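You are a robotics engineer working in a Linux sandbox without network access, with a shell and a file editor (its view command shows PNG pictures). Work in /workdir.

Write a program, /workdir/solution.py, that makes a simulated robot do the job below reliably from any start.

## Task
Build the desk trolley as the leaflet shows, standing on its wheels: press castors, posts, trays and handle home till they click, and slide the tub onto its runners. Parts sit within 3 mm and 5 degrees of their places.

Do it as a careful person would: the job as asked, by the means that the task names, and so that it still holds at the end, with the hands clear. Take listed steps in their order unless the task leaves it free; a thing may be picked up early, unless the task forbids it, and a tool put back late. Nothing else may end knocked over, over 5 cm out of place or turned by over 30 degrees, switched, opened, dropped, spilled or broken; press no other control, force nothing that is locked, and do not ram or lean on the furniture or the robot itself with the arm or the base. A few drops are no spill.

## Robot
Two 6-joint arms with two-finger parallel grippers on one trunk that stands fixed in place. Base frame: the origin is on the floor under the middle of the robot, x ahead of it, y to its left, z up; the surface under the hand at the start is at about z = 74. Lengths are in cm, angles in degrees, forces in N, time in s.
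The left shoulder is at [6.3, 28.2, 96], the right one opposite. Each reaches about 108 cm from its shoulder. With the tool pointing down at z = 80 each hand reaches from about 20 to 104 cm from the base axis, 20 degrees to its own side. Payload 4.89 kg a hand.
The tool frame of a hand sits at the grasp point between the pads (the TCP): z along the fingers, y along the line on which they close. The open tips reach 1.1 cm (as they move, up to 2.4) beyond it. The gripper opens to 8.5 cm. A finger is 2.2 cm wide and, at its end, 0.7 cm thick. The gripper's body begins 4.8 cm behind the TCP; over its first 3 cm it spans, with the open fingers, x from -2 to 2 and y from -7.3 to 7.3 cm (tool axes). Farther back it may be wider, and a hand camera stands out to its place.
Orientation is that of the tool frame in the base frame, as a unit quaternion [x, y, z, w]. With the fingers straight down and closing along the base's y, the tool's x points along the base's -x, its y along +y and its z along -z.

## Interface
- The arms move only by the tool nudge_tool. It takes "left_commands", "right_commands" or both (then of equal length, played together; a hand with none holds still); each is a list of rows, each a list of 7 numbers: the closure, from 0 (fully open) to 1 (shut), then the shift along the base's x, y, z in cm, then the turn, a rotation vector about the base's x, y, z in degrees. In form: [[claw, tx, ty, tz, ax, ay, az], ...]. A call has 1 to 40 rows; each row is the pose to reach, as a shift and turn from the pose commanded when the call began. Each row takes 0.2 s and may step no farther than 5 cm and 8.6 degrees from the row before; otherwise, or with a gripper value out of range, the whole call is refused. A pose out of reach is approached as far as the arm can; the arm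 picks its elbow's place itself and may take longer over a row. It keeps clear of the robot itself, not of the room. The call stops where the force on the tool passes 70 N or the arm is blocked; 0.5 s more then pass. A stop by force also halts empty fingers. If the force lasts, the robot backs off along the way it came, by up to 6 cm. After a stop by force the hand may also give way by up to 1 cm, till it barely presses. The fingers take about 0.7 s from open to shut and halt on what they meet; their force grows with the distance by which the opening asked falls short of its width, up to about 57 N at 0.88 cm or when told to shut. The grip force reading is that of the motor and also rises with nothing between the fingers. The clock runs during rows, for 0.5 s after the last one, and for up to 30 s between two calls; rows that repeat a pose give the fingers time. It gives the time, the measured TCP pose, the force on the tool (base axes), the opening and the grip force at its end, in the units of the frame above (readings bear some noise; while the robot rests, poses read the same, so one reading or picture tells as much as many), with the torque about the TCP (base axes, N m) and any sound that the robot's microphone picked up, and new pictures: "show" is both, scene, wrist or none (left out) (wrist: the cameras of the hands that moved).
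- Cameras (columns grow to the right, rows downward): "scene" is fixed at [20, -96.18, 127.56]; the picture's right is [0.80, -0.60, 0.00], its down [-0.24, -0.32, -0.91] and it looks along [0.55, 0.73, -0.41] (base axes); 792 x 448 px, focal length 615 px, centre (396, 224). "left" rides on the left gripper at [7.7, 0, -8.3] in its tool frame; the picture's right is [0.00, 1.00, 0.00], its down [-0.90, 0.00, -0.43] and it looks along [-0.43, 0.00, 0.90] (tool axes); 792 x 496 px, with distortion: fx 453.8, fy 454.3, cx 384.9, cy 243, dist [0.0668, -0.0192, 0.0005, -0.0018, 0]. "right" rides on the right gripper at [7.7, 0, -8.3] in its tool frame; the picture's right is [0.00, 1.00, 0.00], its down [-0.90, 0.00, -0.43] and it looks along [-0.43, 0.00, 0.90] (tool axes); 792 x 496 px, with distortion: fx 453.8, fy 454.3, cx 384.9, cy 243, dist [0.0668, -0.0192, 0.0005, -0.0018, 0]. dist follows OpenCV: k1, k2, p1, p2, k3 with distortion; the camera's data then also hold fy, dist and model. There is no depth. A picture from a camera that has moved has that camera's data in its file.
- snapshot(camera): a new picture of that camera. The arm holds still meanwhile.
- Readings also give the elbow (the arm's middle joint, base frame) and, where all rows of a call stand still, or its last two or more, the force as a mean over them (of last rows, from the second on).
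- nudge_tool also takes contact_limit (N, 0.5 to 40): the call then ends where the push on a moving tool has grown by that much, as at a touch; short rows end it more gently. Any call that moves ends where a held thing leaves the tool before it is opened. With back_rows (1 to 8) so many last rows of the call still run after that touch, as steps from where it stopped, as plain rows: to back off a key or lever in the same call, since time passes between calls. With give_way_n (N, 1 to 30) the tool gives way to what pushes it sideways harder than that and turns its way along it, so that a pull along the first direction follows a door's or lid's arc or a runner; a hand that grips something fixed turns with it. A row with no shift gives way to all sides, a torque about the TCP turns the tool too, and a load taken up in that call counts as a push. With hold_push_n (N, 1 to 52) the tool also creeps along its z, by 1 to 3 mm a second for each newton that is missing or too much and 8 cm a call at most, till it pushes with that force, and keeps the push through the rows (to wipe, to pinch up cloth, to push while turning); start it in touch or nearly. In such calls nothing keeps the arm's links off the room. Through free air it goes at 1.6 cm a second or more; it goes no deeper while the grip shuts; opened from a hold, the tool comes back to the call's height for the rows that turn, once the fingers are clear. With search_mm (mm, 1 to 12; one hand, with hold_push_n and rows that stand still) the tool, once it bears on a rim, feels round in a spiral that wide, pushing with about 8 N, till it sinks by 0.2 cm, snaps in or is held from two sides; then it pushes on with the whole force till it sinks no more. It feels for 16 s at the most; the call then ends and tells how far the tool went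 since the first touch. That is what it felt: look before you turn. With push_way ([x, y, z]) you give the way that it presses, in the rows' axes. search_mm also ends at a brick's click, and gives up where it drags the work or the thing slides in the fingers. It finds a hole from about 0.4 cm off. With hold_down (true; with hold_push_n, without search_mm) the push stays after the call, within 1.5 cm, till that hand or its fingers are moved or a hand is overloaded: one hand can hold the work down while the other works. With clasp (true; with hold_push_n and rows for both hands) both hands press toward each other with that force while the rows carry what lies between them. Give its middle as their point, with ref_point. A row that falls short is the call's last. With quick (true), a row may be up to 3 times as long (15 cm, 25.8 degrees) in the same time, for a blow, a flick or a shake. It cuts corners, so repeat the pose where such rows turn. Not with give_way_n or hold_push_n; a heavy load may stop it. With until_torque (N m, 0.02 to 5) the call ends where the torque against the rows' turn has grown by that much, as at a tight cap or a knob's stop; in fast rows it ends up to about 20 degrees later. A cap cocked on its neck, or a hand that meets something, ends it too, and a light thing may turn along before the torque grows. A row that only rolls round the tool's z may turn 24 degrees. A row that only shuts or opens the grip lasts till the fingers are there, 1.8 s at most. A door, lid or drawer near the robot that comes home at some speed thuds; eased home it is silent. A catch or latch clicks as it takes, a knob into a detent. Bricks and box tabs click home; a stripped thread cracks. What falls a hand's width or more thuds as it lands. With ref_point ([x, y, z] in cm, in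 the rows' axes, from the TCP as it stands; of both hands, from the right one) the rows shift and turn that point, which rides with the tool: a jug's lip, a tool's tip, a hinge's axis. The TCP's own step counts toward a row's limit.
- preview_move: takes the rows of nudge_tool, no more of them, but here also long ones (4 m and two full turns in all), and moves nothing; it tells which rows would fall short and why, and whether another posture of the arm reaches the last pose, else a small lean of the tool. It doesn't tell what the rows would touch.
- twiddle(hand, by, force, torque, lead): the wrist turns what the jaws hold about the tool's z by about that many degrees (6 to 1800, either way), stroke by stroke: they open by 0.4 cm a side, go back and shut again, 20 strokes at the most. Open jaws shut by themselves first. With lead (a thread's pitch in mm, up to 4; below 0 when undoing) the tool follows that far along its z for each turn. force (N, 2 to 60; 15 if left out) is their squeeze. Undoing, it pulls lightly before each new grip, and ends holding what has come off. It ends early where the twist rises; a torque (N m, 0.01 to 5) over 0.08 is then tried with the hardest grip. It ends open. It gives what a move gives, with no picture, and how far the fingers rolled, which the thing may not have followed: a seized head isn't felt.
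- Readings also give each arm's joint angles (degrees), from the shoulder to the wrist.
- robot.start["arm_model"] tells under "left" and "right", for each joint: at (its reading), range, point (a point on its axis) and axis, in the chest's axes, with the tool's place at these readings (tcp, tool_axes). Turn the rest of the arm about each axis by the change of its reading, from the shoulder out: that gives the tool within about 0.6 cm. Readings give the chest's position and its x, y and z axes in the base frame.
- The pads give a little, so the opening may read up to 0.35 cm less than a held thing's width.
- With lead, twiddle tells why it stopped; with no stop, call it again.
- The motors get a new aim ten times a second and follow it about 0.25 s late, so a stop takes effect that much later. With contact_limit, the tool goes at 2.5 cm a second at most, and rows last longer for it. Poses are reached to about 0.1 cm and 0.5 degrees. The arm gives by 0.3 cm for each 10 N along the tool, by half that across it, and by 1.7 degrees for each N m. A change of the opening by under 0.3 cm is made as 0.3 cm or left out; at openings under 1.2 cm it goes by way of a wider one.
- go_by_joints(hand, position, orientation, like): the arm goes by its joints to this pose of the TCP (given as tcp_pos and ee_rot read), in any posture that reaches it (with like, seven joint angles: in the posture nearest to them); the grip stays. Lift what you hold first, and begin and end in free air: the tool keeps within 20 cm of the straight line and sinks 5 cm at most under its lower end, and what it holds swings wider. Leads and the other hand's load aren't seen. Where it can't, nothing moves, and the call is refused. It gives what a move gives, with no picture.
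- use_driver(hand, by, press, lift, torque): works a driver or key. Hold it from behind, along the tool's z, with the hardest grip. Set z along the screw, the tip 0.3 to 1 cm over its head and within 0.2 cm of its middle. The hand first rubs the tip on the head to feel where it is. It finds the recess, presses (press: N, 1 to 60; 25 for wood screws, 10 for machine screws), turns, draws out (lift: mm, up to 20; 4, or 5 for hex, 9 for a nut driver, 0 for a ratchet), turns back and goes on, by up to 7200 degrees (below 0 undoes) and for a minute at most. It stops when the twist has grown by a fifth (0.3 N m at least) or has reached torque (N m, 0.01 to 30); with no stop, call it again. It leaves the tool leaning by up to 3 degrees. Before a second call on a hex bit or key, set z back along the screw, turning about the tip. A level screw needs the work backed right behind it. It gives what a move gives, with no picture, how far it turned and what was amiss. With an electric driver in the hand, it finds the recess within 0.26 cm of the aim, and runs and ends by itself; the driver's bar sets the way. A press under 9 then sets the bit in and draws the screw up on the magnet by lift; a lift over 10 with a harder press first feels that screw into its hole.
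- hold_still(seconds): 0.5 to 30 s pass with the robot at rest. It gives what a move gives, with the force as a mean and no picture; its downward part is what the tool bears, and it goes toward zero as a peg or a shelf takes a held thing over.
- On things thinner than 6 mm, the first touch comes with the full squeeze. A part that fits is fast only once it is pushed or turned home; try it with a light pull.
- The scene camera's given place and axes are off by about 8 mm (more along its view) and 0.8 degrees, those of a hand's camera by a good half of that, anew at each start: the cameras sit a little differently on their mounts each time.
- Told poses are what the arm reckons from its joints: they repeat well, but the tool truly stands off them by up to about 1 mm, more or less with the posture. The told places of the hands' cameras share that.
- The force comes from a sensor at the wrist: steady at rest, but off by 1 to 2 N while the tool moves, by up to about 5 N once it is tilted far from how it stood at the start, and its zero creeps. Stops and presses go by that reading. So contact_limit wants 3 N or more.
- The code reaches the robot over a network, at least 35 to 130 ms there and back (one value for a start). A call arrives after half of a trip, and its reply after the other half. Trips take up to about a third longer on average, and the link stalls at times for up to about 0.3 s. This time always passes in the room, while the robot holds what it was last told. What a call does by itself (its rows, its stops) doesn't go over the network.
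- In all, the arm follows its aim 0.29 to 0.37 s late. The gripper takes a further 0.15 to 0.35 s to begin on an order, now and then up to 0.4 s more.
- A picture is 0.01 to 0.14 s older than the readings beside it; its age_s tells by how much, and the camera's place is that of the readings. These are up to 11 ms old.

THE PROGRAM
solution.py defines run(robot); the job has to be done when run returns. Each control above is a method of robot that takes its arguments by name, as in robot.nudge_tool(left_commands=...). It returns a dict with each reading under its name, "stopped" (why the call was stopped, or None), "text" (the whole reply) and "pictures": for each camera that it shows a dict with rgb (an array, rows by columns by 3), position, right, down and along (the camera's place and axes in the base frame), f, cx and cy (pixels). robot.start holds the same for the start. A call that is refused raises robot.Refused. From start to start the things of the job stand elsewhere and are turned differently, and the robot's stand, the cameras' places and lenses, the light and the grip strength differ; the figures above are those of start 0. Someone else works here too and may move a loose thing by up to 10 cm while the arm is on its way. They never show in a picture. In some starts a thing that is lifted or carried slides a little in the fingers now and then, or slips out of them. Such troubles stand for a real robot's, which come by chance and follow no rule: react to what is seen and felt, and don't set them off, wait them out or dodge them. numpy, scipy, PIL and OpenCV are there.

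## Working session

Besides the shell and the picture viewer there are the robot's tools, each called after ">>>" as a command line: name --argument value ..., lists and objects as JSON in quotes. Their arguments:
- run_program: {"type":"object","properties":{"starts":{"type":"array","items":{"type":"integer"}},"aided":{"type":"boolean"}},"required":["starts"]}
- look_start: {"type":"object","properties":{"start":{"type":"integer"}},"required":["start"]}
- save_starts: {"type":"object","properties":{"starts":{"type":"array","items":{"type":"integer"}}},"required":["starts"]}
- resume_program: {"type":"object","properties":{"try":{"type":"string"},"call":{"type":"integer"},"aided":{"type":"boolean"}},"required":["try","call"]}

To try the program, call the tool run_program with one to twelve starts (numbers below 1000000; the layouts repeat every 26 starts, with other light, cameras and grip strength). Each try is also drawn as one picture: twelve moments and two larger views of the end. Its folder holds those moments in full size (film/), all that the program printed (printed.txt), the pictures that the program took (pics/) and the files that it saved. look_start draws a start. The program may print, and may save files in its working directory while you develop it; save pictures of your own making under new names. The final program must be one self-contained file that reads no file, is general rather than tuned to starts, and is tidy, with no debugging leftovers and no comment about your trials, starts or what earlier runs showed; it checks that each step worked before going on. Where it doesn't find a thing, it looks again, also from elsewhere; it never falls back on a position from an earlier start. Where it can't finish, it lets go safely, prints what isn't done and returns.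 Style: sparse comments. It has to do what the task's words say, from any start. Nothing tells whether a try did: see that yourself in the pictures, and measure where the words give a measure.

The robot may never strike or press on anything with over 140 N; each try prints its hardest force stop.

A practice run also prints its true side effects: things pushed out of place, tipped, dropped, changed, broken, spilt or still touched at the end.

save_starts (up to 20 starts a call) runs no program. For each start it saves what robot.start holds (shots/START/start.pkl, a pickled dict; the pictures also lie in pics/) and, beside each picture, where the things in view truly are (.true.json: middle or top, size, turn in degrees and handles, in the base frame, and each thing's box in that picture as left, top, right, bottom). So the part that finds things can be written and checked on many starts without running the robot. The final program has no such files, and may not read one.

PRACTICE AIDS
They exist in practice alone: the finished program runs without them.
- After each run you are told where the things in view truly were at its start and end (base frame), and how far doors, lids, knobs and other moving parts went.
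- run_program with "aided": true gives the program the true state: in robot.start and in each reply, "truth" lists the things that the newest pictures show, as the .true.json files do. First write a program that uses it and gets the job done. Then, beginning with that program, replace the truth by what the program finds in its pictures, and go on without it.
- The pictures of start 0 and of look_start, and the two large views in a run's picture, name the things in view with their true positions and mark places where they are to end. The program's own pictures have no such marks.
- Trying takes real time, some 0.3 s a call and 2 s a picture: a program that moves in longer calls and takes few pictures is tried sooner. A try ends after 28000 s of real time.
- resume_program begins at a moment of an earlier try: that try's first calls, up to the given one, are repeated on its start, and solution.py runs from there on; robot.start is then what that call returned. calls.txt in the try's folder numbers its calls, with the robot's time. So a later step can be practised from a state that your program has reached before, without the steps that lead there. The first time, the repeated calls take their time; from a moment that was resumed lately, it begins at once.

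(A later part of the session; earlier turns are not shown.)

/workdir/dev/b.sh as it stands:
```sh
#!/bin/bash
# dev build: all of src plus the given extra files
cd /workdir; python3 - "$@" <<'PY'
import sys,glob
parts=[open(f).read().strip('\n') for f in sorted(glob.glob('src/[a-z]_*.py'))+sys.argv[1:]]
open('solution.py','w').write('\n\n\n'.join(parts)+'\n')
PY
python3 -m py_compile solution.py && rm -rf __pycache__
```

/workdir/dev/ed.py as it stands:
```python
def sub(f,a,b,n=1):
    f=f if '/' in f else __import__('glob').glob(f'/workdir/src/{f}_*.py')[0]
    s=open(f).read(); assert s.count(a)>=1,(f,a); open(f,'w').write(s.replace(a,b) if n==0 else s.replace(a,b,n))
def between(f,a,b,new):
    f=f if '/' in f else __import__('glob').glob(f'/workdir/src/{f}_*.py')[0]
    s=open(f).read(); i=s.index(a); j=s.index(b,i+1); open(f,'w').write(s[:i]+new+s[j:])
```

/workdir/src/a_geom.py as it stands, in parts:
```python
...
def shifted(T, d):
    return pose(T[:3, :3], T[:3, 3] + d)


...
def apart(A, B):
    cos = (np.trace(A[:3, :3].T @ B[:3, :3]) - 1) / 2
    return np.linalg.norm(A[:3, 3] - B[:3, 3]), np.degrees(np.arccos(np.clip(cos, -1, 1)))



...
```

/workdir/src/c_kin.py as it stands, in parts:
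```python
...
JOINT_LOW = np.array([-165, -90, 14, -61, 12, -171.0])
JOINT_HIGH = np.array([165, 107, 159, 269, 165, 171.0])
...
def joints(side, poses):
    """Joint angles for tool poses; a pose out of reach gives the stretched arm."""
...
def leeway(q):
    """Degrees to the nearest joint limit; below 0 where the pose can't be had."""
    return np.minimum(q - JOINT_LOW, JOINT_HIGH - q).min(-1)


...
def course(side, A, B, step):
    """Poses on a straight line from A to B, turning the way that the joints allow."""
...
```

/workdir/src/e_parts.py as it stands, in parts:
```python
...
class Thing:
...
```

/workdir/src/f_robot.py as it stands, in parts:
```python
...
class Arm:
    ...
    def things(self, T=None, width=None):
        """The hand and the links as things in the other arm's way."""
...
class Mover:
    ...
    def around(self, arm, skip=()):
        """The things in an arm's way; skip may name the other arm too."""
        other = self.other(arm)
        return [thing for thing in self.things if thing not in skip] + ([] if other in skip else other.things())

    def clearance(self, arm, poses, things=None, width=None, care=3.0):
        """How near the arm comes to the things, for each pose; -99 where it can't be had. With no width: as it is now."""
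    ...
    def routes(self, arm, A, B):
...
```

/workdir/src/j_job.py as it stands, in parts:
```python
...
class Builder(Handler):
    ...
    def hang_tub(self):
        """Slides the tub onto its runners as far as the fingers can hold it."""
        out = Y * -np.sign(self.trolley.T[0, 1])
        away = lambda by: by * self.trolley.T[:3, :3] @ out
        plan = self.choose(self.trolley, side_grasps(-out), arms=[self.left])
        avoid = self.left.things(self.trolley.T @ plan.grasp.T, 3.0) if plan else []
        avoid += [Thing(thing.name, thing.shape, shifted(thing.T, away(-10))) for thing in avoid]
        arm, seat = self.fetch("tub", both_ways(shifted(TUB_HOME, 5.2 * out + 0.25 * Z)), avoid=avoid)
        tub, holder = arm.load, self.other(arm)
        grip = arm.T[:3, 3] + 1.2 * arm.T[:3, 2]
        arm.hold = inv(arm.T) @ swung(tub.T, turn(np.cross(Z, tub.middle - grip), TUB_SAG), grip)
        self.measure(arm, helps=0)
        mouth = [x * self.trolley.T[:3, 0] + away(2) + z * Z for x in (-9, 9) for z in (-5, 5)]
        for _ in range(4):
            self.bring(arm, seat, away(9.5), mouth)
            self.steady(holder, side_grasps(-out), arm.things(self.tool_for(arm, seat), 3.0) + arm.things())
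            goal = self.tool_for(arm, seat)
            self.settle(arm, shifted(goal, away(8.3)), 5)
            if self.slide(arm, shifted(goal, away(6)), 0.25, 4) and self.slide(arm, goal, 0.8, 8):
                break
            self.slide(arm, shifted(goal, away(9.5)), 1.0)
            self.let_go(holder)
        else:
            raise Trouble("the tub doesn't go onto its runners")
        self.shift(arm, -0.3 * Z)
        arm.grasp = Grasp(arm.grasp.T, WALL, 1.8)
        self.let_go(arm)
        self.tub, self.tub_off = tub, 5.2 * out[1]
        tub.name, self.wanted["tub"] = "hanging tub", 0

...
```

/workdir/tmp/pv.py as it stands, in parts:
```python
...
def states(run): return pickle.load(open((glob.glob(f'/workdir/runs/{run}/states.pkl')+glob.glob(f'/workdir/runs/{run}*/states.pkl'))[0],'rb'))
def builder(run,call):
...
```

```bash
cd /workdir && PYTHONPATH=dev python3 - <<'E'
from ed import *
sub('j','''        avoid = self.left.things(self.trolley.T @ plan.grasp.T, 3.0) if plan else []
        avoid += [Thing(thing.name, thing.shape, shifted(thing.T, away(-10))) for thing in avoid]
''','''        avoid = [Thing(thing.name, thing.shape, shifted(thing.T, away(by) - 3 * Y)) for by in (0, -10)
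                 for thing in (self.left.things(self.trolley.T @ plan.grasp.T, 3.0) if plan else ())]
''')
E
cd tmp; OMP_NUM_THREADS=1 QUICK=1 timeout 578 python3 d3.py 14 21; cd ..; dev/b.sh dev/rec.py
```

```text
14  caR caR caRx ca+room+dragRx tu+clr:hanR+put+dragLL<19,-15,-90> trL trR haL+pass haR[!the trolley can't be held] 323 24s
21  caR caR caRx+putRx(10s) caR tu+clr:hanL+put+dragLR<19,-21,90> trR trR haL+pass haR pu 359 28s
```

>>> run_program --starts '[4,5,8,9,21,25]'

```text
start 4: the program ran to its end; ended at 856 s after 511 calls; force stops 0; side effects: none; picture: runs/047_start4/film.png
truly, at the start (base frame, cm): desk trolley base middle [76.5, -1.5, 75.3], turned -90.0 degrees; small hanging tub middle [69.4, -39.2, 75.8], turned 93.0 degrees; small castor middle [58.8, 4.9, 74.7], turned -106.0 degrees; small castor middle [76.0, -18.6, 74.7], turned 54.0 degrees; small castor middle [91.6, -7.5, 74.7], turned 40.0 degrees; small castor middle [58.3, -4.7, 74.7], turned 152.0 degrees; short post middle [59.6, 39.0, 79.5], turned -87.0 degrees; short post middle [59.8, 34.0, 79.5], turned -87.0 degrees; short post middle [60.1, 29.0, 79.5], turned -87.0 degrees; short post middle [60.3, 24.0, 79.5], turned -87.0 degrees; desk trolley shelf middle [84.4, 31.8, 75.3], turned 38.0 degrees; desk trolley top middle [86.9, -33.7, 75.8], turned -92.0 degrees; small push handle middle [66.5, 13.5, 78.3], turned -90.0 degrees; short post middle [65.0, 39.2, 79.5], turned -87.0 degrees; short post middle [65.2, 34.2, 79.5], turned -87.0 degrees; short post middle [65.5, 29.2, 79.5], turned -87.0 degrees
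truly, at the end (base frame, cm): desk trolley base middle [58.2, -2.2, 75.3], turned -90.0 degrees; small hanging tub middle [69.4, -39.2, 75.8], turned 93.0 degrees; small castor middle [63.9, -11.4, 77.5], turned -50.0 degrees; desk trolley shelf middle [84.4, 31.8, 75.3], turned 38.0 degrees; desk trolley top middle [86.9, -33.7, 75.8], turned -92.0 degrees; small push handle middle [66.5, 13.5, 78.3], turned -90.0 degrees; small castor wheel middle [51.8, -12.1, 80.2], turned to 71.5 degrees (shut 0.0, open 360.0); castor block middle [64.5, -22.0, 74.8], turned -90.0 degrees; small castor hood middle [52.0, -11.9, 79.5], turned to -2.1 degrees (shut 0.0, open 360.0)
truly, parts that move: small castor wheel turns from 0 (shut) to 360 (open) degrees: 71.5 at the start, 71.5 to 71.5 on the way, 71.5 at the end; small castor hood turns from 0 (shut) to 360 (open) degrees: -2.1 at the start, -2.1 to -2.1 on the way, -2.1 at the end
the castor doesn't go into its place; looking again
there is no free way for the arm; looking again
there is no free way for the arm; looking again
there is no free way for the arm; looking again
there is no free way for the arm; looking again
there is no free way for the arm; looking again
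there is no free way for the arm; giving up
Not done: 8 x post, 1 x shelf, 1 x top, 1 x handle, 1 x tub

start 5: the program ran to its end; ended at 1475 s after 884 calls; force stops 0; side effects: none; picture: runs/047_start5/film.png
truly, at the start (base frame, cm): 
truly, at the end (base frame, cm): desk trolley base middle [79.3, -6.6, 80.4], turned -89.0 degrees; small hanging tub middle [79.2, -6.7, 97.0], turned -89.0 degrees; small castor middle [73.5, 2.5, 78.2], turned 131.0 degrees; small castor middle [73.7, -15.9, 78.2], turned -139.0 degrees; short post middle [73.7, -15.9, 95.5], turned -72.0 degrees; short post middle [73.5, 2.5, 85.4], turned -26.0 degrees; short post middle [84.9, 2.7, 85.4], turned -146.0 degrees; desk trolley shelf middle [79.3, -6.6, 90.5], turned 91.0 degrees; desk trolley top middle [79.3, -6.6, 100.1], turned -89.0 degrees; small push handle middle [79.4, -17.0, 104.4], turned -89.0 degrees; short post middle [73.7, -15.9, 85.4], turned -161.0 degrees; short post middle [73.5, 2.5, 95.5], turned -100.0 degrees; post block middle [69.9, 28.4, 74.9], turned -87.0 degrees; castor block middle [69.5, -27.0, 74.8], turned -90.0 degrees
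truly, parts that move: small castor wheel turns from 0 (shut) to 360 (open) degrees: 23 at the start, 17.1 to 73.1 on the way, 60.3 at the end; small castor hood turns from 0 (shut) to 360 (open) degrees: 0.7 at the start, -115.5 to 153.7 on the way, -91.1 at the end
there is no free way for the arm; looking again
The trolley is built.

start 8: the program ran to its end; ended at 1602 s after 868 calls; force stops 0; side effects: none; picture: runs/047_start8/film.png
truly, at the start (base frame, cm): desk trolley base middle [86.5, -21.5, 75.3], turned -90.0 degrees; small hanging tub middle [77.9, -65.5, 75.8], turned 176.0 degrees; small castor middle [89.5, -37.1, 74.7], turned -84.0 degrees; small castor middle [67.9, -28.6, 74.7], turned -6.0 degrees; small castor middle [83.2, -34.7, 74.7], turned 160.0 degrees; small castor middle [76.2, -55.3, 74.7], turned -146.0 degrees; short post middle [70.1, 17.5, 79.5], turned -92.0 degrees; short post middle [69.9, 12.5, 79.5], turned -92.0 degrees; short post middle [69.8, 7.5, 79.5], turned -92.0 degrees; short post middle [69.6, 2.5, 79.5], turned -92.0 degrees; desk trolley shelf middle [97.9, 17.9, 75.3], turned 7.0 degrees; desk trolley top middle [101.6, -54.4, 75.8], turned -14.0 degrees; small push handle middle [78.1, -6.0, 78.3], turned -89.0 degrees; short post middle [75.5, 17.3, 79.5], turned -92.0 degrees; short post middle [75.3, 12.3, 79.5], turned -92.0 degrees; short post middle [75.1, 7.3, 79.5], turned -92.0 degrees
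truly, at the end (base frame, cm): desk trolley base middle [85.3, -20.7, 80.4], turned -87.0 degrees; small hanging tub middle [85.3, -20.6, 97.0], turned 93.0 degrees; small castor middle [80.1, -30.2, 78.2], turned -131.0 degrees; small castor middle [79.2, -11.8, 78.2], turned 138.0 degrees; short post middle [80.1, -30.2, 95.5], turned 105.0 degrees; short post middle [91.5, -29.6, 95.5], turned -149.0 degrees; short post middle [79.2, -11.8, 85.4], turned 167.0 degrees; short post middle [80.1, -30.2, 85.4], turned -44.0 degrees; desk trolley shelf middle [85.3, -20.7, 90.5], turned -87.0 degrees; desk trolley top middle [85.3, -20.7, 100.1], turned -87.0 degrees; small push handle middle [85.9, -31.1, 104.4], turned -87.0 degrees; short post middle [79.2, -11.8, 95.5], turned 76.0 degrees; short post middle [90.5, -11.2, 85.4], turned -178.0 degrees; short post middle [91.5, -29.6, 85.4], turned 0.0 degrees; castor block middle [74.5, -42.0, 74.8], turned -90.0 degrees
truly, parts that move: small castor hood turns from 0 (shut) to 360 (open) degrees: -3 at the start, -94.6 to 170 on the way, -83.7 at the end
the castor is not where it was; looking again
The trolley is built.

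start 9: the program ran to its end; ended at 986 s after 469 calls; force stops 0; side effects: none; picture: runs/047_start9/film.png
truly, at the start (base frame, cm): desk trolley base middle [76.5, -6.5, 75.3], turned -90.0 degrees; small hanging tub middle [65.5, -45.9, 75.8], turned -122.0 degrees; small castor middle [86.1, -22.2, 75.3], turned -124.0 degrees; small castor middle [56.9, -26.7, 74.7], turned 112.0 degrees; small castor middle [65.1, -8.3, 74.7], turned 83.0 degrees; short post middle [60.0, 34.6, 79.5], turned -83.0 degrees; short post middle [60.7, 29.7, 79.5], turned -83.0 degrees; short post middle [61.3, 24.7, 79.5], turned -83.0 degrees; short post middle [62.0, 19.8, 79.5], turned -83.0 degrees; desk trolley shelf middle [82.9, 29.5, 75.3], turned 108.0 degrees; desk trolley top middle [85.5, -36.8, 75.8], turned -106.0 degrees; small push handle middle [61.8, 6.2, 76.0], turned 18.0 degrees; short post middle [65.4, 35.3, 79.5], turned -83.0 degrees; short post middle [66.0, 30.4, 79.5], turned -83.0 degrees; short post middle [66.7, 25.4, 79.5], turned -83.0 degrees; short post middle [67.3, 20.4, 79.5], turned -83.0 degrees
truly, at the end (base frame, cm): desk trolley base middle [76.6, -6.5, 75.3], turned -90.0 degrees; small hanging tub middle [65.5, -45.9, 75.8], turned -122.0 degrees; small castor middle [82.3, 2.6, 77.5], turned 13.0 degrees; small castor middle [70.8, -15.7, 77.5], turned -135.0 degrees; small castor middle [82.2, -15.8, 77.5], turned -52.0 degrees; short post middle [60.0, 34.6, 79.5], turned -83.0 degrees; short post middle [60.7, 29.7, 79.5], turned -83.0 degrees; short post middle [61.3, 24.7, 79.5], turned -83.0 degrees; short post middle [62.0, 19.8, 79.5], turned -83.0 degrees; desk trolley shelf middle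 [82.9, 29.5, 75.3], turned 108.0 degrees; desk trolley top middle [85.5, -36.8, 75.8], turned -106.0 degrees; small push handle middle [61.8, 6.2, 76.0], turned 18.0 degrees; short post middle [65.4, 35.3, 79.5], turned -83.0 degrees; short post middle [66.0, 30.4, 79.5], turned -83.0 degrees; short post middle [66.7, 25.4, 79.5], turned -83.0 degrees; short post middle [67.3, 20.4, 79.5], turned -83.0 degrees
truly, parts that move: small castor wheel turns from 0 (shut) to 360 (open) degrees: 2.2 at the start, 2.2 to 2.2 on the way, 2.2 at the end
the castor is not where it was; looking again
the castor is not where it was; looking again
the castor is not where it was; looking again
the castor is not where it was; looking again
the castor is not where it was; looking again
the castor is not where it was; looking again
the castor is not where it was; looking again
the castor is not where it was; giving up
Not done: 1 x castor, 8 x post, 1 x shelf, 1 x top, 1 x handle, 1 x tub

start 21: the program ran to its end; ended at 1754 s after 970 calls; force stops 0; side effects: none; picture: runs/047_start21/film.png
truly, at the start (base frame, cm): desk trolley base middle [86.5, -21.5, 75.3], turned -90.0 degrees; small hanging tub middle [78.6, -57.2, 75.8], turned 92.0 degrees; small castor middle [84.0, -43.9, 74.7], turned 122.0 degrees; small castor middle [88.1, -39.6, 74.7], turned -134.0 degrees; small castor middle [68.7, -20.1, 74.7], turned 91.0 degrees; short post middle [74.6, 20.9, 79.5], turned -95.0 degrees; short post middle [74.2, 15.9, 79.5], turned -95.0 degrees; short post middle [73.8, 11.0, 79.5], turned -95.0 degrees; short post middle [73.3, 6.0, 79.5], turned -95.0 degrees; desk trolley shelf middle [91.6, 15.0, 75.3], turned -92.0 degrees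; desk trolley top middle [101.5, -51.2, 75.8], turned -64.0 degrees; small push handle middle [86.5, -5.7, 75.9], turned 96.0 degrees; short post middle [80.0, 20.5, 79.5], turned -95.0 degrees; short post middle [79.6, 15.5, 79.5], turned -95.0 degrees; short post middle [79.1, 10.5, 79.5], turned -95.0 degrees; short post middle [78.7, 5.5, 79.5], turned -95.0 degrees
truly, at the end (base frame, cm): desk trolley base middle [83.4, -22.5, 80.4], turned -92.0 degrees; small hanging tub middle [83.4, -22.5, 97.0], turned -91.0 degrees; small castor middle [78.0, -13.1, 78.2], turned 135.0 degrees; small castor middle [77.5, -31.5, 78.2], turned -137.0 degrees; short post middle [78.0, -13.1, 95.5], turned 40.0 degrees; short post middle [88.9, -31.8, 85.4], turned -22.0 degrees; short post middle [77.5, -31.5, 95.5], turned -6.0 degrees; desk trolley shelf middle [83.4, -22.5, 90.5], turned -92.0 degrees; desk trolley top middle [83.4, -22.5, 100.1], turned -92.0 degrees; small push handle middle [83.1, -32.9, 104.4], turned -92.0 degrees; short post middle [88.9, -31.8, 95.5], turned -36.0 degrees; short post middle [77.5, -31.5, 85.4], turned -143.0 degrees; short post middle [78.0, -13.1, 85.4], turned 38.0 degrees; castor block middle [74.5, -42.0, 74.8], turned -90.0 degrees; small castor hood middle [77.0, -32.0, 76.2], turned to -3.9 degrees (shut 0.0, open 360.0); small castor wheel middle [76.8, -32.1, 75.5], turned to -3.6 degrees (shut 0.0, open 360.0)
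truly, parts that move: small castor wheel turns from 0 (shut) to 360 (open) degrees: 3.8 at the start, -3.6 to 35.3 on the way, -3.6 at the end; small castor hood turns from 0 (shut) to 360 (open) degrees: -6.7 at the start, -65.1 to 11.9 on the way, -3.9 at the end
the castor doesn't go into its place; looking again
the castor is not where it was; looking again
The trolley is built.

start 25: the program ran to its end; ended at 1574 s after 908 calls; force stops 0; side effects: none; picture: runs/047_start25/film.png
truly, at the start (base frame, cm): desk trolley base middle [86.5, -16.5, 75.3], turned -90.0 degrees; small hanging tub middle [76.7, -53.6, 75.8], turned 10.0 degrees; small castor middle [71.2, -20.8, 74.7], turned -144.0 degrees; small castor middle [98.4, -11.3, 74.7], turned -15.0 degrees; small castor middle [67.3, -24.7, 74.7], turned 133.0 degrees; small castor middle [96.8, -31.2, 74.7], turned -28.0 degrees; short post middle [76.3, 29.3, 79.5], turned -100.0 degrees; short post middle [75.5, 24.4, 79.5], turned -100.0 degrees; short post middle [74.6, 19.4, 79.5], turned -100.0 degrees; short post middle [73.8, 14.5, 79.5], turned -100.0 degrees; desk trolley shelf middle [98.9, 17.8, 75.3], turned -177.0 degrees; desk trolley top middle [100.5, -53.6, 75.8], turned -50.0 degrees; small push handle middle [72.4, -7.9, 75.7], turned 45.0 degrees; short post middle [81.6, 28.4, 79.5], turned -100.0 degrees; short post middle [80.8, 23.5, 79.5], turned -100.0 degrees; short post middle [80.0, 18.5, 79.5], turned -100.0 degrees
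truly, at the end (base frame, cm): desk trolley base middle [83.6, -16.2, 80.4], turned -90.0 degrees; small hanging tub middle [83.6, -16.1, 97.0], turned -90.0 degrees; small castor middle [77.9, -7.0, 78.2], turned 140.0 degrees; short post middle [77.9, -25.4, 85.4], turned -175.0 degrees; short post middle [89.3, -25.4, 85.4], turned 6.0 degrees; desk trolley shelf middle [83.6, -16.2, 90.5], turned 90.0 degrees; desk trolley top middle [83.6, -16.2, 100.1], turned -90.0 degrees; small push handle middle [83.6, -26.6, 104.4], turned -90.0 degrees; short post middle [77.9, -7.0, 95.5], turned -84.0 degrees; short post middle [77.9, -25.4, 95.5], turned 170.0 degrees; short post middle [77.9, -7.0, 85.4], turned 7.0 degrees; short post middle [89.3, -25.4, 95.5], turned 5.0 degrees; castor block middle [74.5, -37.0, 74.8], turned -90.0 degrees
the castor is not where it was; looking again
the castor is not where it was; looking again
there is no free way for the arm; looking again
The trolley is built.
```

```bash
cd /workdir; for n in 4 5 8 9 21 25; do echo "--- $n"; grep -E '!!|travel|SHORT|TEXT' runs/047_start$n/log.txt | cut -c1-230 | head -12; tail -2 runs/047_start$n/log.txt | cut -c1-100; grep '== step' runs/047_start$n/log.txt | tail -1; done
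```

```text
--- 4
[258 p58 42s] !! insert the castor doesn't go into its place pics [56, 57] scores [0.58, 0.55]
[358 p81 56s]    travel left (57.42 -2.57 95.64 y-145.6 t174.8) -> (48.06 -2.68 75.34 y-84.0 t90.0) [3.  1.7] other (45.99 -46.05 103.88 y-170.2 t170.0)
[358 p81 56s] !! approach there is no free way for the arm pics [80] scores [0.95]
[388 p93 61s]    travel left (79.88 1.62 107.93 y166.2 t176.4) -> (48.03 -2.71 75.33 y-84.1 t90.0) [3.  1.7] other (46.01 -45.96 104.03 y-169.7 t169.9)
[388 p93 61s] !! approach there is no free way for the arm pics [87, 88, 81, 82] scores [0.79]
[418 p105 67s]    travel left (79.06 -0.88 106.47 y165.5 t176.2) -> (48.05 -2.74 75.35 y-84.0 t90.0) [3.  1.7] other (46.05 -46.00 104.03 y-169.8 t170.0)
[418 p105 67s] !! approach there is no free way for the arm pics [93, 99, 100, 94] scores [0.91]
[449 p117 72s]    travel left (81.78 2.14 105.06 y167.1 t176.2) -> (48.06 -2.73 75.38 y-84.1 t90.0) [3.  1.7] other (46.04 -46.01 103.99 y-169.7 t170.0)
[449 p117 72s] !! approach there is no free way for the arm pics [111, 105, 112, 106] scores [0.88]
[479 p129 77s]    travel left (81.43 0.74 103.69 y166.7 t176.2) -> (48.04 -2.73 75.33 y-84.1 t90.0) [3.  1.7] other (45.98 -45.98 104.02 y-169.9 t170.1)
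[479 p129 77s] !! approach there is no free way for the arm pics [123, 117, 124, 118] scores [0.87]
[510 p141 85s]    travel left (79.75 0.57 105.86 y166.2 t176.6) -> (48.05 -2.72 75.29 y-84.1 t90.0) [3.  1.7] other (45.99 -45.96 103.97 y-169.6 t169.9)
[510 p141 85s] !! approach there is no free way for the arm pics [135, 136, 129, 130] scores [0.81]
[511 p141 85s] end
[337 p79 54s] == step 5 wall 589
--- 5
[259 p56 44s]    travel left (86.49 18.72 83.16 y-94.6 t177.7) -> (52.94 -6.48 75.36 y-90.2 t90.0) [3.   1.77] other (46.00 -45.99 103.95 y-169.9 t169.8)
[259 p56 44s] !! approach there is no free way for the arm pics [55] scores [0.95]
[880 p150 86s]    locate_tub -> (0.00 -0.01 0.03 y-0.1 t0.4) base(79.25 -6.56 79.08 y-89.3 t0.1) pic
[884 p150 86s] end
[864 p146 84s] == step 18 wall 1630
--- 8
[139 p40 45s] !! inspect the castor is not where it was pics [39, 38, 37] scores [0.3]
[864 p150 109s]    locate_tub -> (-0.02 -0.01 0.00 y0.5 t0.2) base(85.37 -20.60 79.23 y-86.9 t0.1) p
[868 p150 109s] end
[848 p146 107s] == step 18 wall 1729
--- 9
[144 p41 43s] !! inspect the castor is not where it was pics [40, 38, 39] scores [0.23]
[181 p57 53s] !! approach the castor is not where it was pics [56] scores [0.31]
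[276 p82 77s] !! inspect the castor is not where it was pics [79, 80, 81] scores [0.26]
[314 p98 87s] !! approach the castor is not where it was pics [97] scores [0.41]
[353 p114 95s] !! approach the castor is not where it was pics [113] scores [0.41]
[391 p130 104s] !! approach the castor is not where it was pics [129] scores [0.42]
[429 p146 117s] !! approach the castor is not where it was pics [145] scores [0.44]
[467 p162 127s] !! approach the castor is not where it was pics [161] scores [0.44]
[467 p162 127s] !! approach the castor is not where it was pics [161] scores [0.44]
[469 p162 127s] end
[267 p79 72s] == step 4 wall 557
--- 21
[281 p59 50s] !! insert the castor doesn't go into its place pics [57, 58] scores [0.67, 0.66]
[323 p74 59s] !! inspect the castor is not where it was pics [73, 71, 72] scores [0.29]
[966 p168 105s]    locate_tub -> (0.05 0.01 0.01 y0.3 t0.1) base(83.27 -22.30 79.11 y-91.4 t0.2) pic
[970 p168 105s] end
[950 p164 103s] == step 18 wall 1824
--- 25
[139 p40 41s] !! inspect the castor is not where it was pics [39, 37, 38] scores [0.28]
[172 p55 52s] !! inspect the castor is not where it was pics [53, 52, 54] scores [0.27]
[327 p85 69s]    travel left (89.04 34.31 83.22 y-75.6 t178.1) -> (57.84 -16.27 75.33 y-90.3 t90.0) [3.   1.77] other (46.05 -45.94 103.93 y-170.4 t170.1)
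[327 p85 69s] !! approach there is no free way for the arm pics [84] scores [0.95]
[904 p173 110s]    locate_tub -> (-0.10 0.01 0.02 y0.0 t0.2) base(83.60 -16.23 79.06 y-89.9 t0.1) pi
[908 p173 110s] end
[888 p169 108s] == step 18 wall 1659
```

View /workdir/runs/047_start25/film.png

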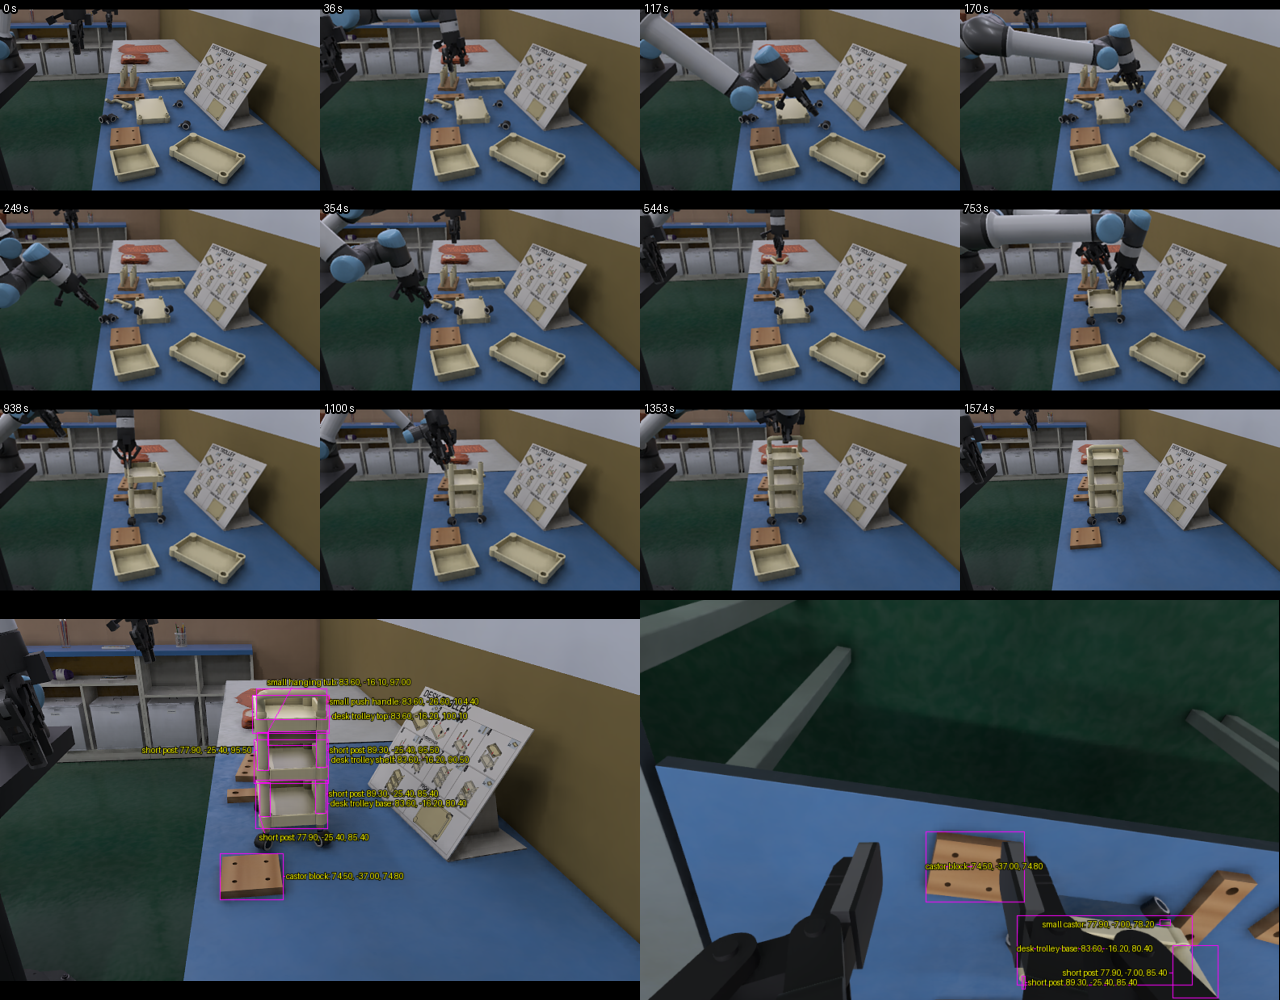

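```bash
cd /workdir/tmp && cat > r1.py <<'E'
from pv import *
for run,key in (('047_start4','t358'),('047_start5','t259'),('047_start25','t327')):
    S=states(run); d,goal=S[key]; S[0]=d
    import pv; pv.states=lambda r: S
    b=builder(run,0); arm=b.left; things=b.around(arm); start=arm.aim
    print(run,joints(1,[start,goal]).round(0).tolist(),arm.width)
    for n,stops in enumerate(b.routes(arm,start,goal)):
        if n>12: break
        stops = [c for a, c in zip([start] + stops, stops) if max(apart(a, c)) > 0.01 or c is goal]
        path = np.concatenate([course(arm.side, a, c, 2.0) for a, c in zip([start] + stops, stops)])
        q=joints(1,[start,*path]); room=b.clearance(arm,path,things)
        print(n,'jump %.0f'%np.abs(np.diff(q,axis=0)).max(),'lee %.0f'%leeway(q).min(),np.argmin(np.minimum(q-JOINT_LOW,JOINT_HIGH-q).min(0)),'room %.1f'%room[room>-90].min(),(room<-90).sum())
    import importlib; pv.states=states
E
python3 r1.py; cd ..; grep -n -B22 '!! insert' runs/047_start4/log.txt | cut -c1-200
```

```text
047_start4 [[48.0, 48.0, 127.0, 236.0, 134.0, 83.0], [54.0, 79.0, 91.0, 260.0, 150.0, 90.0]] 4.59
0 jump 6 lee 9 3 room 1.7 4
1 jump 5 lee 9 3 room 1.2 3
2 jump 5 lee 9 3 room 1.2 5
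3 jump 6 lee 9 3 room 1.2 7
4 jump 6 lee 9 3 room 1.2 10
5 jump 7 lee 9 3 room 1.2 13
6 jump 8 lee 9 3 room 1.2 16
7 jump 8 lee 9 3 room 1.2 20
8 jump 3 lee 9 3 room 0.3 0
9 jump 4 lee 5 4 room 1.7 28
10 jump 5 lee 9 3 room 1.7 23
11 jump 4 lee 9 3 room 1.7 25
12 jump 6 lee 9 3 room 1.7 16
047_start5 [[58.0, 52.0, 109.0, 233.0, 145.0, 98.0], [50.0, 80.0, 85.0, 255.0, 140.0, 90.0]] 4.6
0 jump 4 lee 14 3 room 1.8 2
1 jump 4 lee 14 3 room 1.3 1
2 jump 4 lee 14 3 room 1.3 3
3 jump 4 lee 14 3 room 1.3 5
4 jump 5 lee 14 3 room 1.3 8
5 jump 5 lee 14 3 room 1.3 11
6 jump 5 lee 14 3 room 1.3 14
7 jump 5 lee 14 3 room 1.3 18
8 jump 3 lee 14 3 room 0.6 1
9 jump 3 lee 9 4 room 1.8 23
10 jump 3 lee 10 4 room 1.8 17
11 jump 3 lee 12 3 room 1.8 17
12 jump 4 lee 8 4 room 1.8 14
047_start25 [[53.0, 51.0, 116.0, 218.0, 141.0, 107.0], [53.0, 86.0, 62.0, 238.0, 142.0, 90.0]] 4.64
0 jump 8 lee 21 1 room 1.8 0
1 jump 7 lee 21 1 room 1.3 0
2 jump 7 lee 21 1 room 1.3 0
3 jump 7 lee 21 1 room 1.3 0
4 jump 6 lee 21 1 room 1.3 0
5 jump 6 lee 21 1 room 1.3 0
6 jump 6 lee 21 1 room 1.3 0
7 jump 6 lee 21 1 room 1.3 0
8 jump 3 lee 21 1 room 0.7 0
9 jump 4 lee 12 4 room 1.8 19
10 jump 5 lee 14 4 room 1.8 8
11 jump 4 lee 18 4 room 1.8 11
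12 jump 5 lee 13 4 room 1.8 11
21-[139 p38 34s] mount_castor [-9.2 -5.7  0. ]
22-[146 p41 36s]    inspect -> castor(57.90 -4.59 74.96 y153.4 t52.9) pics [40, 38, 39] scores [0.39]
23-[153 p42 37s]    approach -> left castor(58.04 -4.60 74.90 y152.3 t52.7) G(w2.7 o4.2 c-0.00) tool (55.78 -3.47 76.91 y151.5 t175.3) pics [41] scores [0.71]
24-[155 p42 37s]    close -> 2.67
25-[163 p44 37s]    measure -> castor(70.70 -10.63 81.31 y-135.3 t0.3) base(76.76 -1.12 76.58 y90.2 t180.0) hold [ 0.13 -0.02  3.72] swing -11.2 pics [42, 43] scores [0.52, 0.6]
26-[172 p44 37s]    insert -> [0.   0.02 0.2 ] [ 0.3 -0.1  0.7] tool (70.08 -11.37 81.51 y-134.3 t154.9)
27-[175 p44 37s]    heard: snap
28-[175 p44 37s]    relax (70.03 -11.47 81.37 y-134.1 t154.6) [-4.6  2.6 16.2] True
29-[178 p44 37s] == step 4 wall 335
30-[178 p44 37s] mount_castor [ 9.2 -5.7  0. ]
31-[186 p47 39s]    inspect -> castor(91.80 -7.22 74.94 y38.8 t51.7) pics [45, 46, 44] scores [0.77]
32-[193 p48 39s]    approach -> right castor(91.86 -7.31 74.87 y39.6 t51.7) G(w2.7 o4.2 c-0.00) tool (93.29 -6.15 76.84 y39.7 t159.8) pics [47] scores [0.77]
33-[195 p48 39s]    close -> 2.73
34-[204 p50 40s]    measure -> castor(70.94 8.06 81.07 y119.1 t0.4) base(77.25 -1.23 76.56 y90.4 t180.0) hold [-0.41 -0.    3.87] swing -13.0 pics [48, 49] scores [0.55, 0.58]
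35-[211 p52 40s]    measure -> castor(71.46 7.98 80.11 y119.9 t0.2) base(77.26 -1.27 76.51 y90.5 t179.9) hold [-0.36  0.02  3.75] swing -9.0 pics [50, 51] scores [0.57, 0.61]
36-[218 p52 40s]    STOP row 3 (right hand): touch; the  [71.27, 8.28, 82.91] [1.1, 0.9, 0.6]
37-[224 p54 41s]    measure -> castor(71.45 7.86 81.11 y120.3 t0.2) base(77.20 -1.25 76.51 y90.4 t179.9) hold [-0.32 -0.01  3.75] swing -9.3 pics [52, 53] scores [0.57, 0.53]
38-[231 p54 41s]    STOP row 3 (right hand): touch; the  [71.29, 8.29, 82.91] [0.7, 0.4, -0.2]
39-[237 p56 42s]    measure -> castor(71.46 7.88 81.10 y120.5 t0.0) base(77.20 -1.27 76.48 y90.4 t179.9) hold [-0.34 -0.01  3.76] swing -9.9 pics [54, 55] scores [0.59, 0.56]
40-[244 p56 42s]    STOP row 3 (right hand): touch; the  [71.21, 8.31, 82.94] [1.2, 0.3, -0.1]
41-[250 p58 42s]    measure -> castor(71.50 7.90 81.06 y120.5 t0.0) base(77.22 -1.28 76.50 y90.4 t179.9) hold [-0.36 -0.01  3.76] swing -9.4 pics [56, 57] scores [0.58, 0.55]
42-[257 p58 42s]    STOP row 3 (right hand): touch; the  [71.33, 8.29, 82.95] [1.8, 0.6, 0.4]
43:[258 p58 42s] !! insert the castor doesn't go into its place pics [56, 57] scores [0.58, 0.55]
```

```bash
cd /workdir; grep -B26 '!! insert' runs/047_start21/log.txt | cut -c1-200; grep -E 'inspect|take_stock|approach' runs/047_start9/log.txt | cut -c1-330 | head -24
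```

```text
[130 p37 39s] == step 3 wall 285
[130 p37 39s] mount_castor [9.2 5.7 0. ]
[142 p40 43s]    inspect -> castor(87.85 -39.84 75.04 y-132.8 t51.4) pics [37, 39, 38] scores [0.77]
[149 p41 44s]    approach -> right castor(87.79 -39.89 74.97 y-133.2 t51.6) G(w2.7 o4.2 c0.60) tool (86.75 -40.97 77.86 y45.9 t159.2) pics [40] scores [0.8]
[151 p41 44s]    close -> 2.66
[160 p43 44s]    measure -> castor(92.19 -12.32 81.24 y44.9 t0.5) base(86.74 -21.36 76.58 y89.3 t180.0) hold [ 1.88 -0.05  4.03] swing -23.6 pics [41, 42] scores [0.74, 0.75]
[169 p43 44s]    insert -> [ 0.04 -0.04  0.17] [0.1 0.  0.2] tool (92.60 -12.32 82.52 y-136.5 t154.4)
[174 p43 44s]    heard: snap
[174 p43 44s]    relax (92.66 -12.23 82.35 y-136.1 t153.3) [-3.9  1.3 25.1] True
[177 p43 45s] == step 4 wall 376
[177 p43 45s] mount_castor [ 9.2 -5.7  0. ]
[185 p46 46s]    inspect -> castor(83.71 -43.50 74.85 y-27.2 t88.5) pics [43, 45, 44] scores [0.7]
[191 p47 47s]    approach -> right castor(83.73 -43.46 74.79 y-24.7 t88.5) G(w2.7 o4.2 c0.60) tool (83.01 -42.09 77.94 y-57.2 t160.4) pics [46] scores [0.56]
[193 p47 47s]    close -> 2.74
[203 p49 47s]    measure -> castor(81.22 -12.09 81.08 y134.7 t0.7) base(86.83 -21.44 76.64 y89.0 t179.9) hold [ 0.26 -0.02  4.95] swing -20.2 pics [47, 48] scores [0.56, 0.66]
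[212 p49 47s]    insert -> [0.   0.02 0.15] [-0.1  0.2  0.2] tool (80.03 -10.72 82.68 y133.9 t154.8)
[214 p49 47s]    relax (79.99 -10.66 81.98 y133.9 t154.8) [0.  0.2 0.7] False
[221 p51 48s]    measure -> castor(81.26 -12.11 81.17 y133.6 t0.7) base(87.38 -22.16 76.64 y88.4 t179.9) hold [ 0.27 -0.1   4.96] swing -16.3 pics [49, 50] scores [0.61, 0.66]
[228 p53 48s]    measure -> castor(81.97 -12.89 80.11 y132.6 t0.8) base(87.37 -22.17 76.65 y88.4 t179.9) hold [ 0.2  -0.11  5.  ] swing -16.4 pics [51, 52] scores [0.63, 0.66]
[237 p53 48s]    STOP row 3 (right hand): touch; the  [80.66, -11.34, 83.41] [0.9, 0.4, 0.1]
[243 p55 49s]    measure -> castor(81.98 -12.86 81.24 y133.7 t0.2) base(87.13 -21.85 76.66 y88.5 t179.9) hold [ 0.19 -0.12  5.02] swing -14.9 pics [53, 54] scores [0.56, 0.64]
[250 p55 49s]    STOP row 3 (right hand): touch; the  [81.0, -11.74, 83.86] [0.4, -0.2, -0.3]
[256 p57 49s]    measure -> castor(81.71 -12.54 81.19 y133.7 t0.4) base(87.14 -21.88 76.65 y88.5 t179.9) hold [ 0.16 -0.09  5.05] swing -13.0 pics [55, 56] scores [0.6, 0.64]
[265 p57 49s]    STOP row 3 (right hand): touch; the  [80.29, -11.0, 83.33] [1.0, -0.1, -0.6]
[271 p59 50s]    measure -> castor(81.68 -12.55 81.25 y133.1 t0.2) base(87.12 -21.85 76.64 y88.6 t179.9) hold [ 0.21 -0.11  5.06] swing -7.7 pics [57, 58] scores [0.67, 0.66]
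[280 p59 50s]    STOP row 3 (right hand): touch; the  [80.36, -11.01, 83.35] [0.9, 0.1, -0.5]
[281 p59 50s] !! insert the castor doesn't go into its place pics [57, 58] scores [0.67, 0.66]
[55 p26 29s]    take_stock -> base(76.49 -6.49 76.61 y90.0 t180.0) shelf(82.87 29.50 74.03 y108.5 t0.0) top(85.46 -36.79 75.13 y-105.7 t0.0) tub(65.47 -45.89 73.99 y58.0 t0.0) handle(59.37 5.41 75.24 y18.6 t100.4) castor(65.16 -7.92 75.03 y81.7 t49.8) castor(86.94 -22.78 75.21 y-126.6 t92.1) castor(61.21 -26.56 75.33 y82.6 t50.1
[61 p29 33s]    inspect -> castor(65.12 -7.91 75.02 y84.0 t52.6) pics [26, 28, 27] scores [0.77]
[69 p30 33s]    approach -> left castor(65.11 -7.98 74.97 y84.3 t52.3) G(w2.7 o4.2 c-0.00) tool (65.46 -5.56 76.94 y-96.5 t175.5) pics [29] scores [0.77]
[102 p35 38s]    inspect -> castor(56.73 -26.38 74.99 y110.8 t52.3) pics [34, 32, 33] scores [0.75]
[109 p36 38s]    approach -> left castor(56.72 -26.45 74.94 y111.4 t52.2) G(w2.7 o4.2 c0.60) tool (55.58 -23.71 77.89 y-68.4 t163.6) pics [35] scores [0.77]
[144 p41 43s] !! inspect the castor is not where it was pics [40, 38, 39] scores [0.23]
[170 p53 49s]    take_stock -> base(76.55 -6.54 76.63 y89.8 t180.0) shelf(82.86 29.51 74.04 y108.5 t0.0) top(85.44 -36.82 75.13 y-105.6 t0.0) tub(65.47 -45.90 74.00 y58.0 t0.0) handle(59.36 5.40 75.24 y18.5 t100.4) castor(86.51 -22.39 75.23 y-124.5 t92.1) castor(62.00 -24.63 77.96 y-161.6 t68.8) 3 8
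[177 p56 53s]    inspect -> castor(61.36 -22.68 77.43 y-79.5 t54.4) pics [55, 53, 54] scores [0.42]
[181 p57 53s] !! approach the castor is not where it was pics [56] scores [0.31]
[208 p69 61s]    take_stock -> base(76.55 -6.54 76.63 y89.9 t180.0) shelf(82.87 29.50 74.03 y108.5 t0.0) top(85.44 -36.82 75.13 y-105.7 t0.0) tub(65.46 -45.89 74.01 y57.9 t0.0) handle(59.36 5.40 75.24 y18.6 t100.4) castor(86.51 -22.40 75.25 y-124.3 t92.1) castor(61.20 -26.62 74.94 y96.5 t51.6) 3 8
[217 p72 67s]    inspect -> castor(86.50 -22.36 75.38 y-124.3 t89.9) pics [71, 69, 70] scores [0.77]
[223 p73 68s]    approach -> right castor(86.50 -22.42 75.32 y-123.7 t89.8) G(w1.4 o2.4 c1.50) tool (85.93 -22.06 76.91 y146.2 t174.9) pics [72] scores [0.82]
[239 p76 71s]    inspect -> castor(90.67 -17.57 75.41 y-154.5 t89.9) pics [75, 73, 74] scores [0.82]
[246 p77 71s]    approach -> right castor(90.65 -17.55 75.39 y-154.4 t90.1) G(w3.1 o4.6 c1.20) tool (91.01 -20.52 77.06 y-64.1 t164.8) pics [76] scores [0.71]
[276 p82 77s] !! inspect the castor is not where it was pics [79, 80, 81] scores [0.26]
[303 p94 84s]    take_stock -> base(76.55 -6.51 76.65 y89.7 t180.0) shelf(82.87 29.53 74.03 y108.5 t0.0) top(85.44 -36.80 75.13 y-105.7 t0.0) tub(65.46 -45.87 74.01 y58.0 t0.0) handle(59.37 5.41 75.23 y18.5 t100.4) castor(61.36 -26.52 74.96 y91.5 t50.5) 3 8
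[310 p97 86s]    inspect -> castor(61.55 -22.33 77.31 y-89.9 t55.6) pics [95, 94, 96] scores [0.53]
[314 p98 87s] !! approach the castor is not where it was pics [97] scores [0.41]
[342 p110 93s]    take_stock -> base(76.58 -6.51 76.65 y89.7 t180.0) shelf(82.87 29.52 74.03 y108.5 t0.0) top(85.45 -36.82 75.13 y-105.6 t0.0) tub(65.48 -45.90 74.02 y57.9 t0.0) handle(59.37 5.41 75.23 y18.5 t100.4) castor(61.06 -26.43 75.12 y94.2 t49.7) 3 8
[349 p113 95s]    inspect -> castor(61.55 -22.28 77.39 y-91.5 t56.3) pics [111, 110, 112] scores [0.48]
[353 p114 95s] !! approach the castor is not where it was pics [113] scores [0.41]
[380 p126 101s]    take_stock -> base(76.57 -6.53 76.65 y89.7 t179.9) shelf(82.88 29.52 74.03 y108.5 t0.0) top(85.44 -36.81 75.14 y-105.7 t0.0) tub(65.47 -45.88 74.03 y57.9 t0.0) handle(59.37 5.40 75.23 y18.5 t100.4) castor(61.30 -26.45 74.94 y90.4 t51.1) 3 8
[387 p129 103s]    inspect -> castor(61.52 -22.29 77.38 y-90.0 t57.3) pics [127, 126, 128] scores [0.55]
[391 p130 104s] !! approach the castor is not where it was pics [129] scores [0.42]
```

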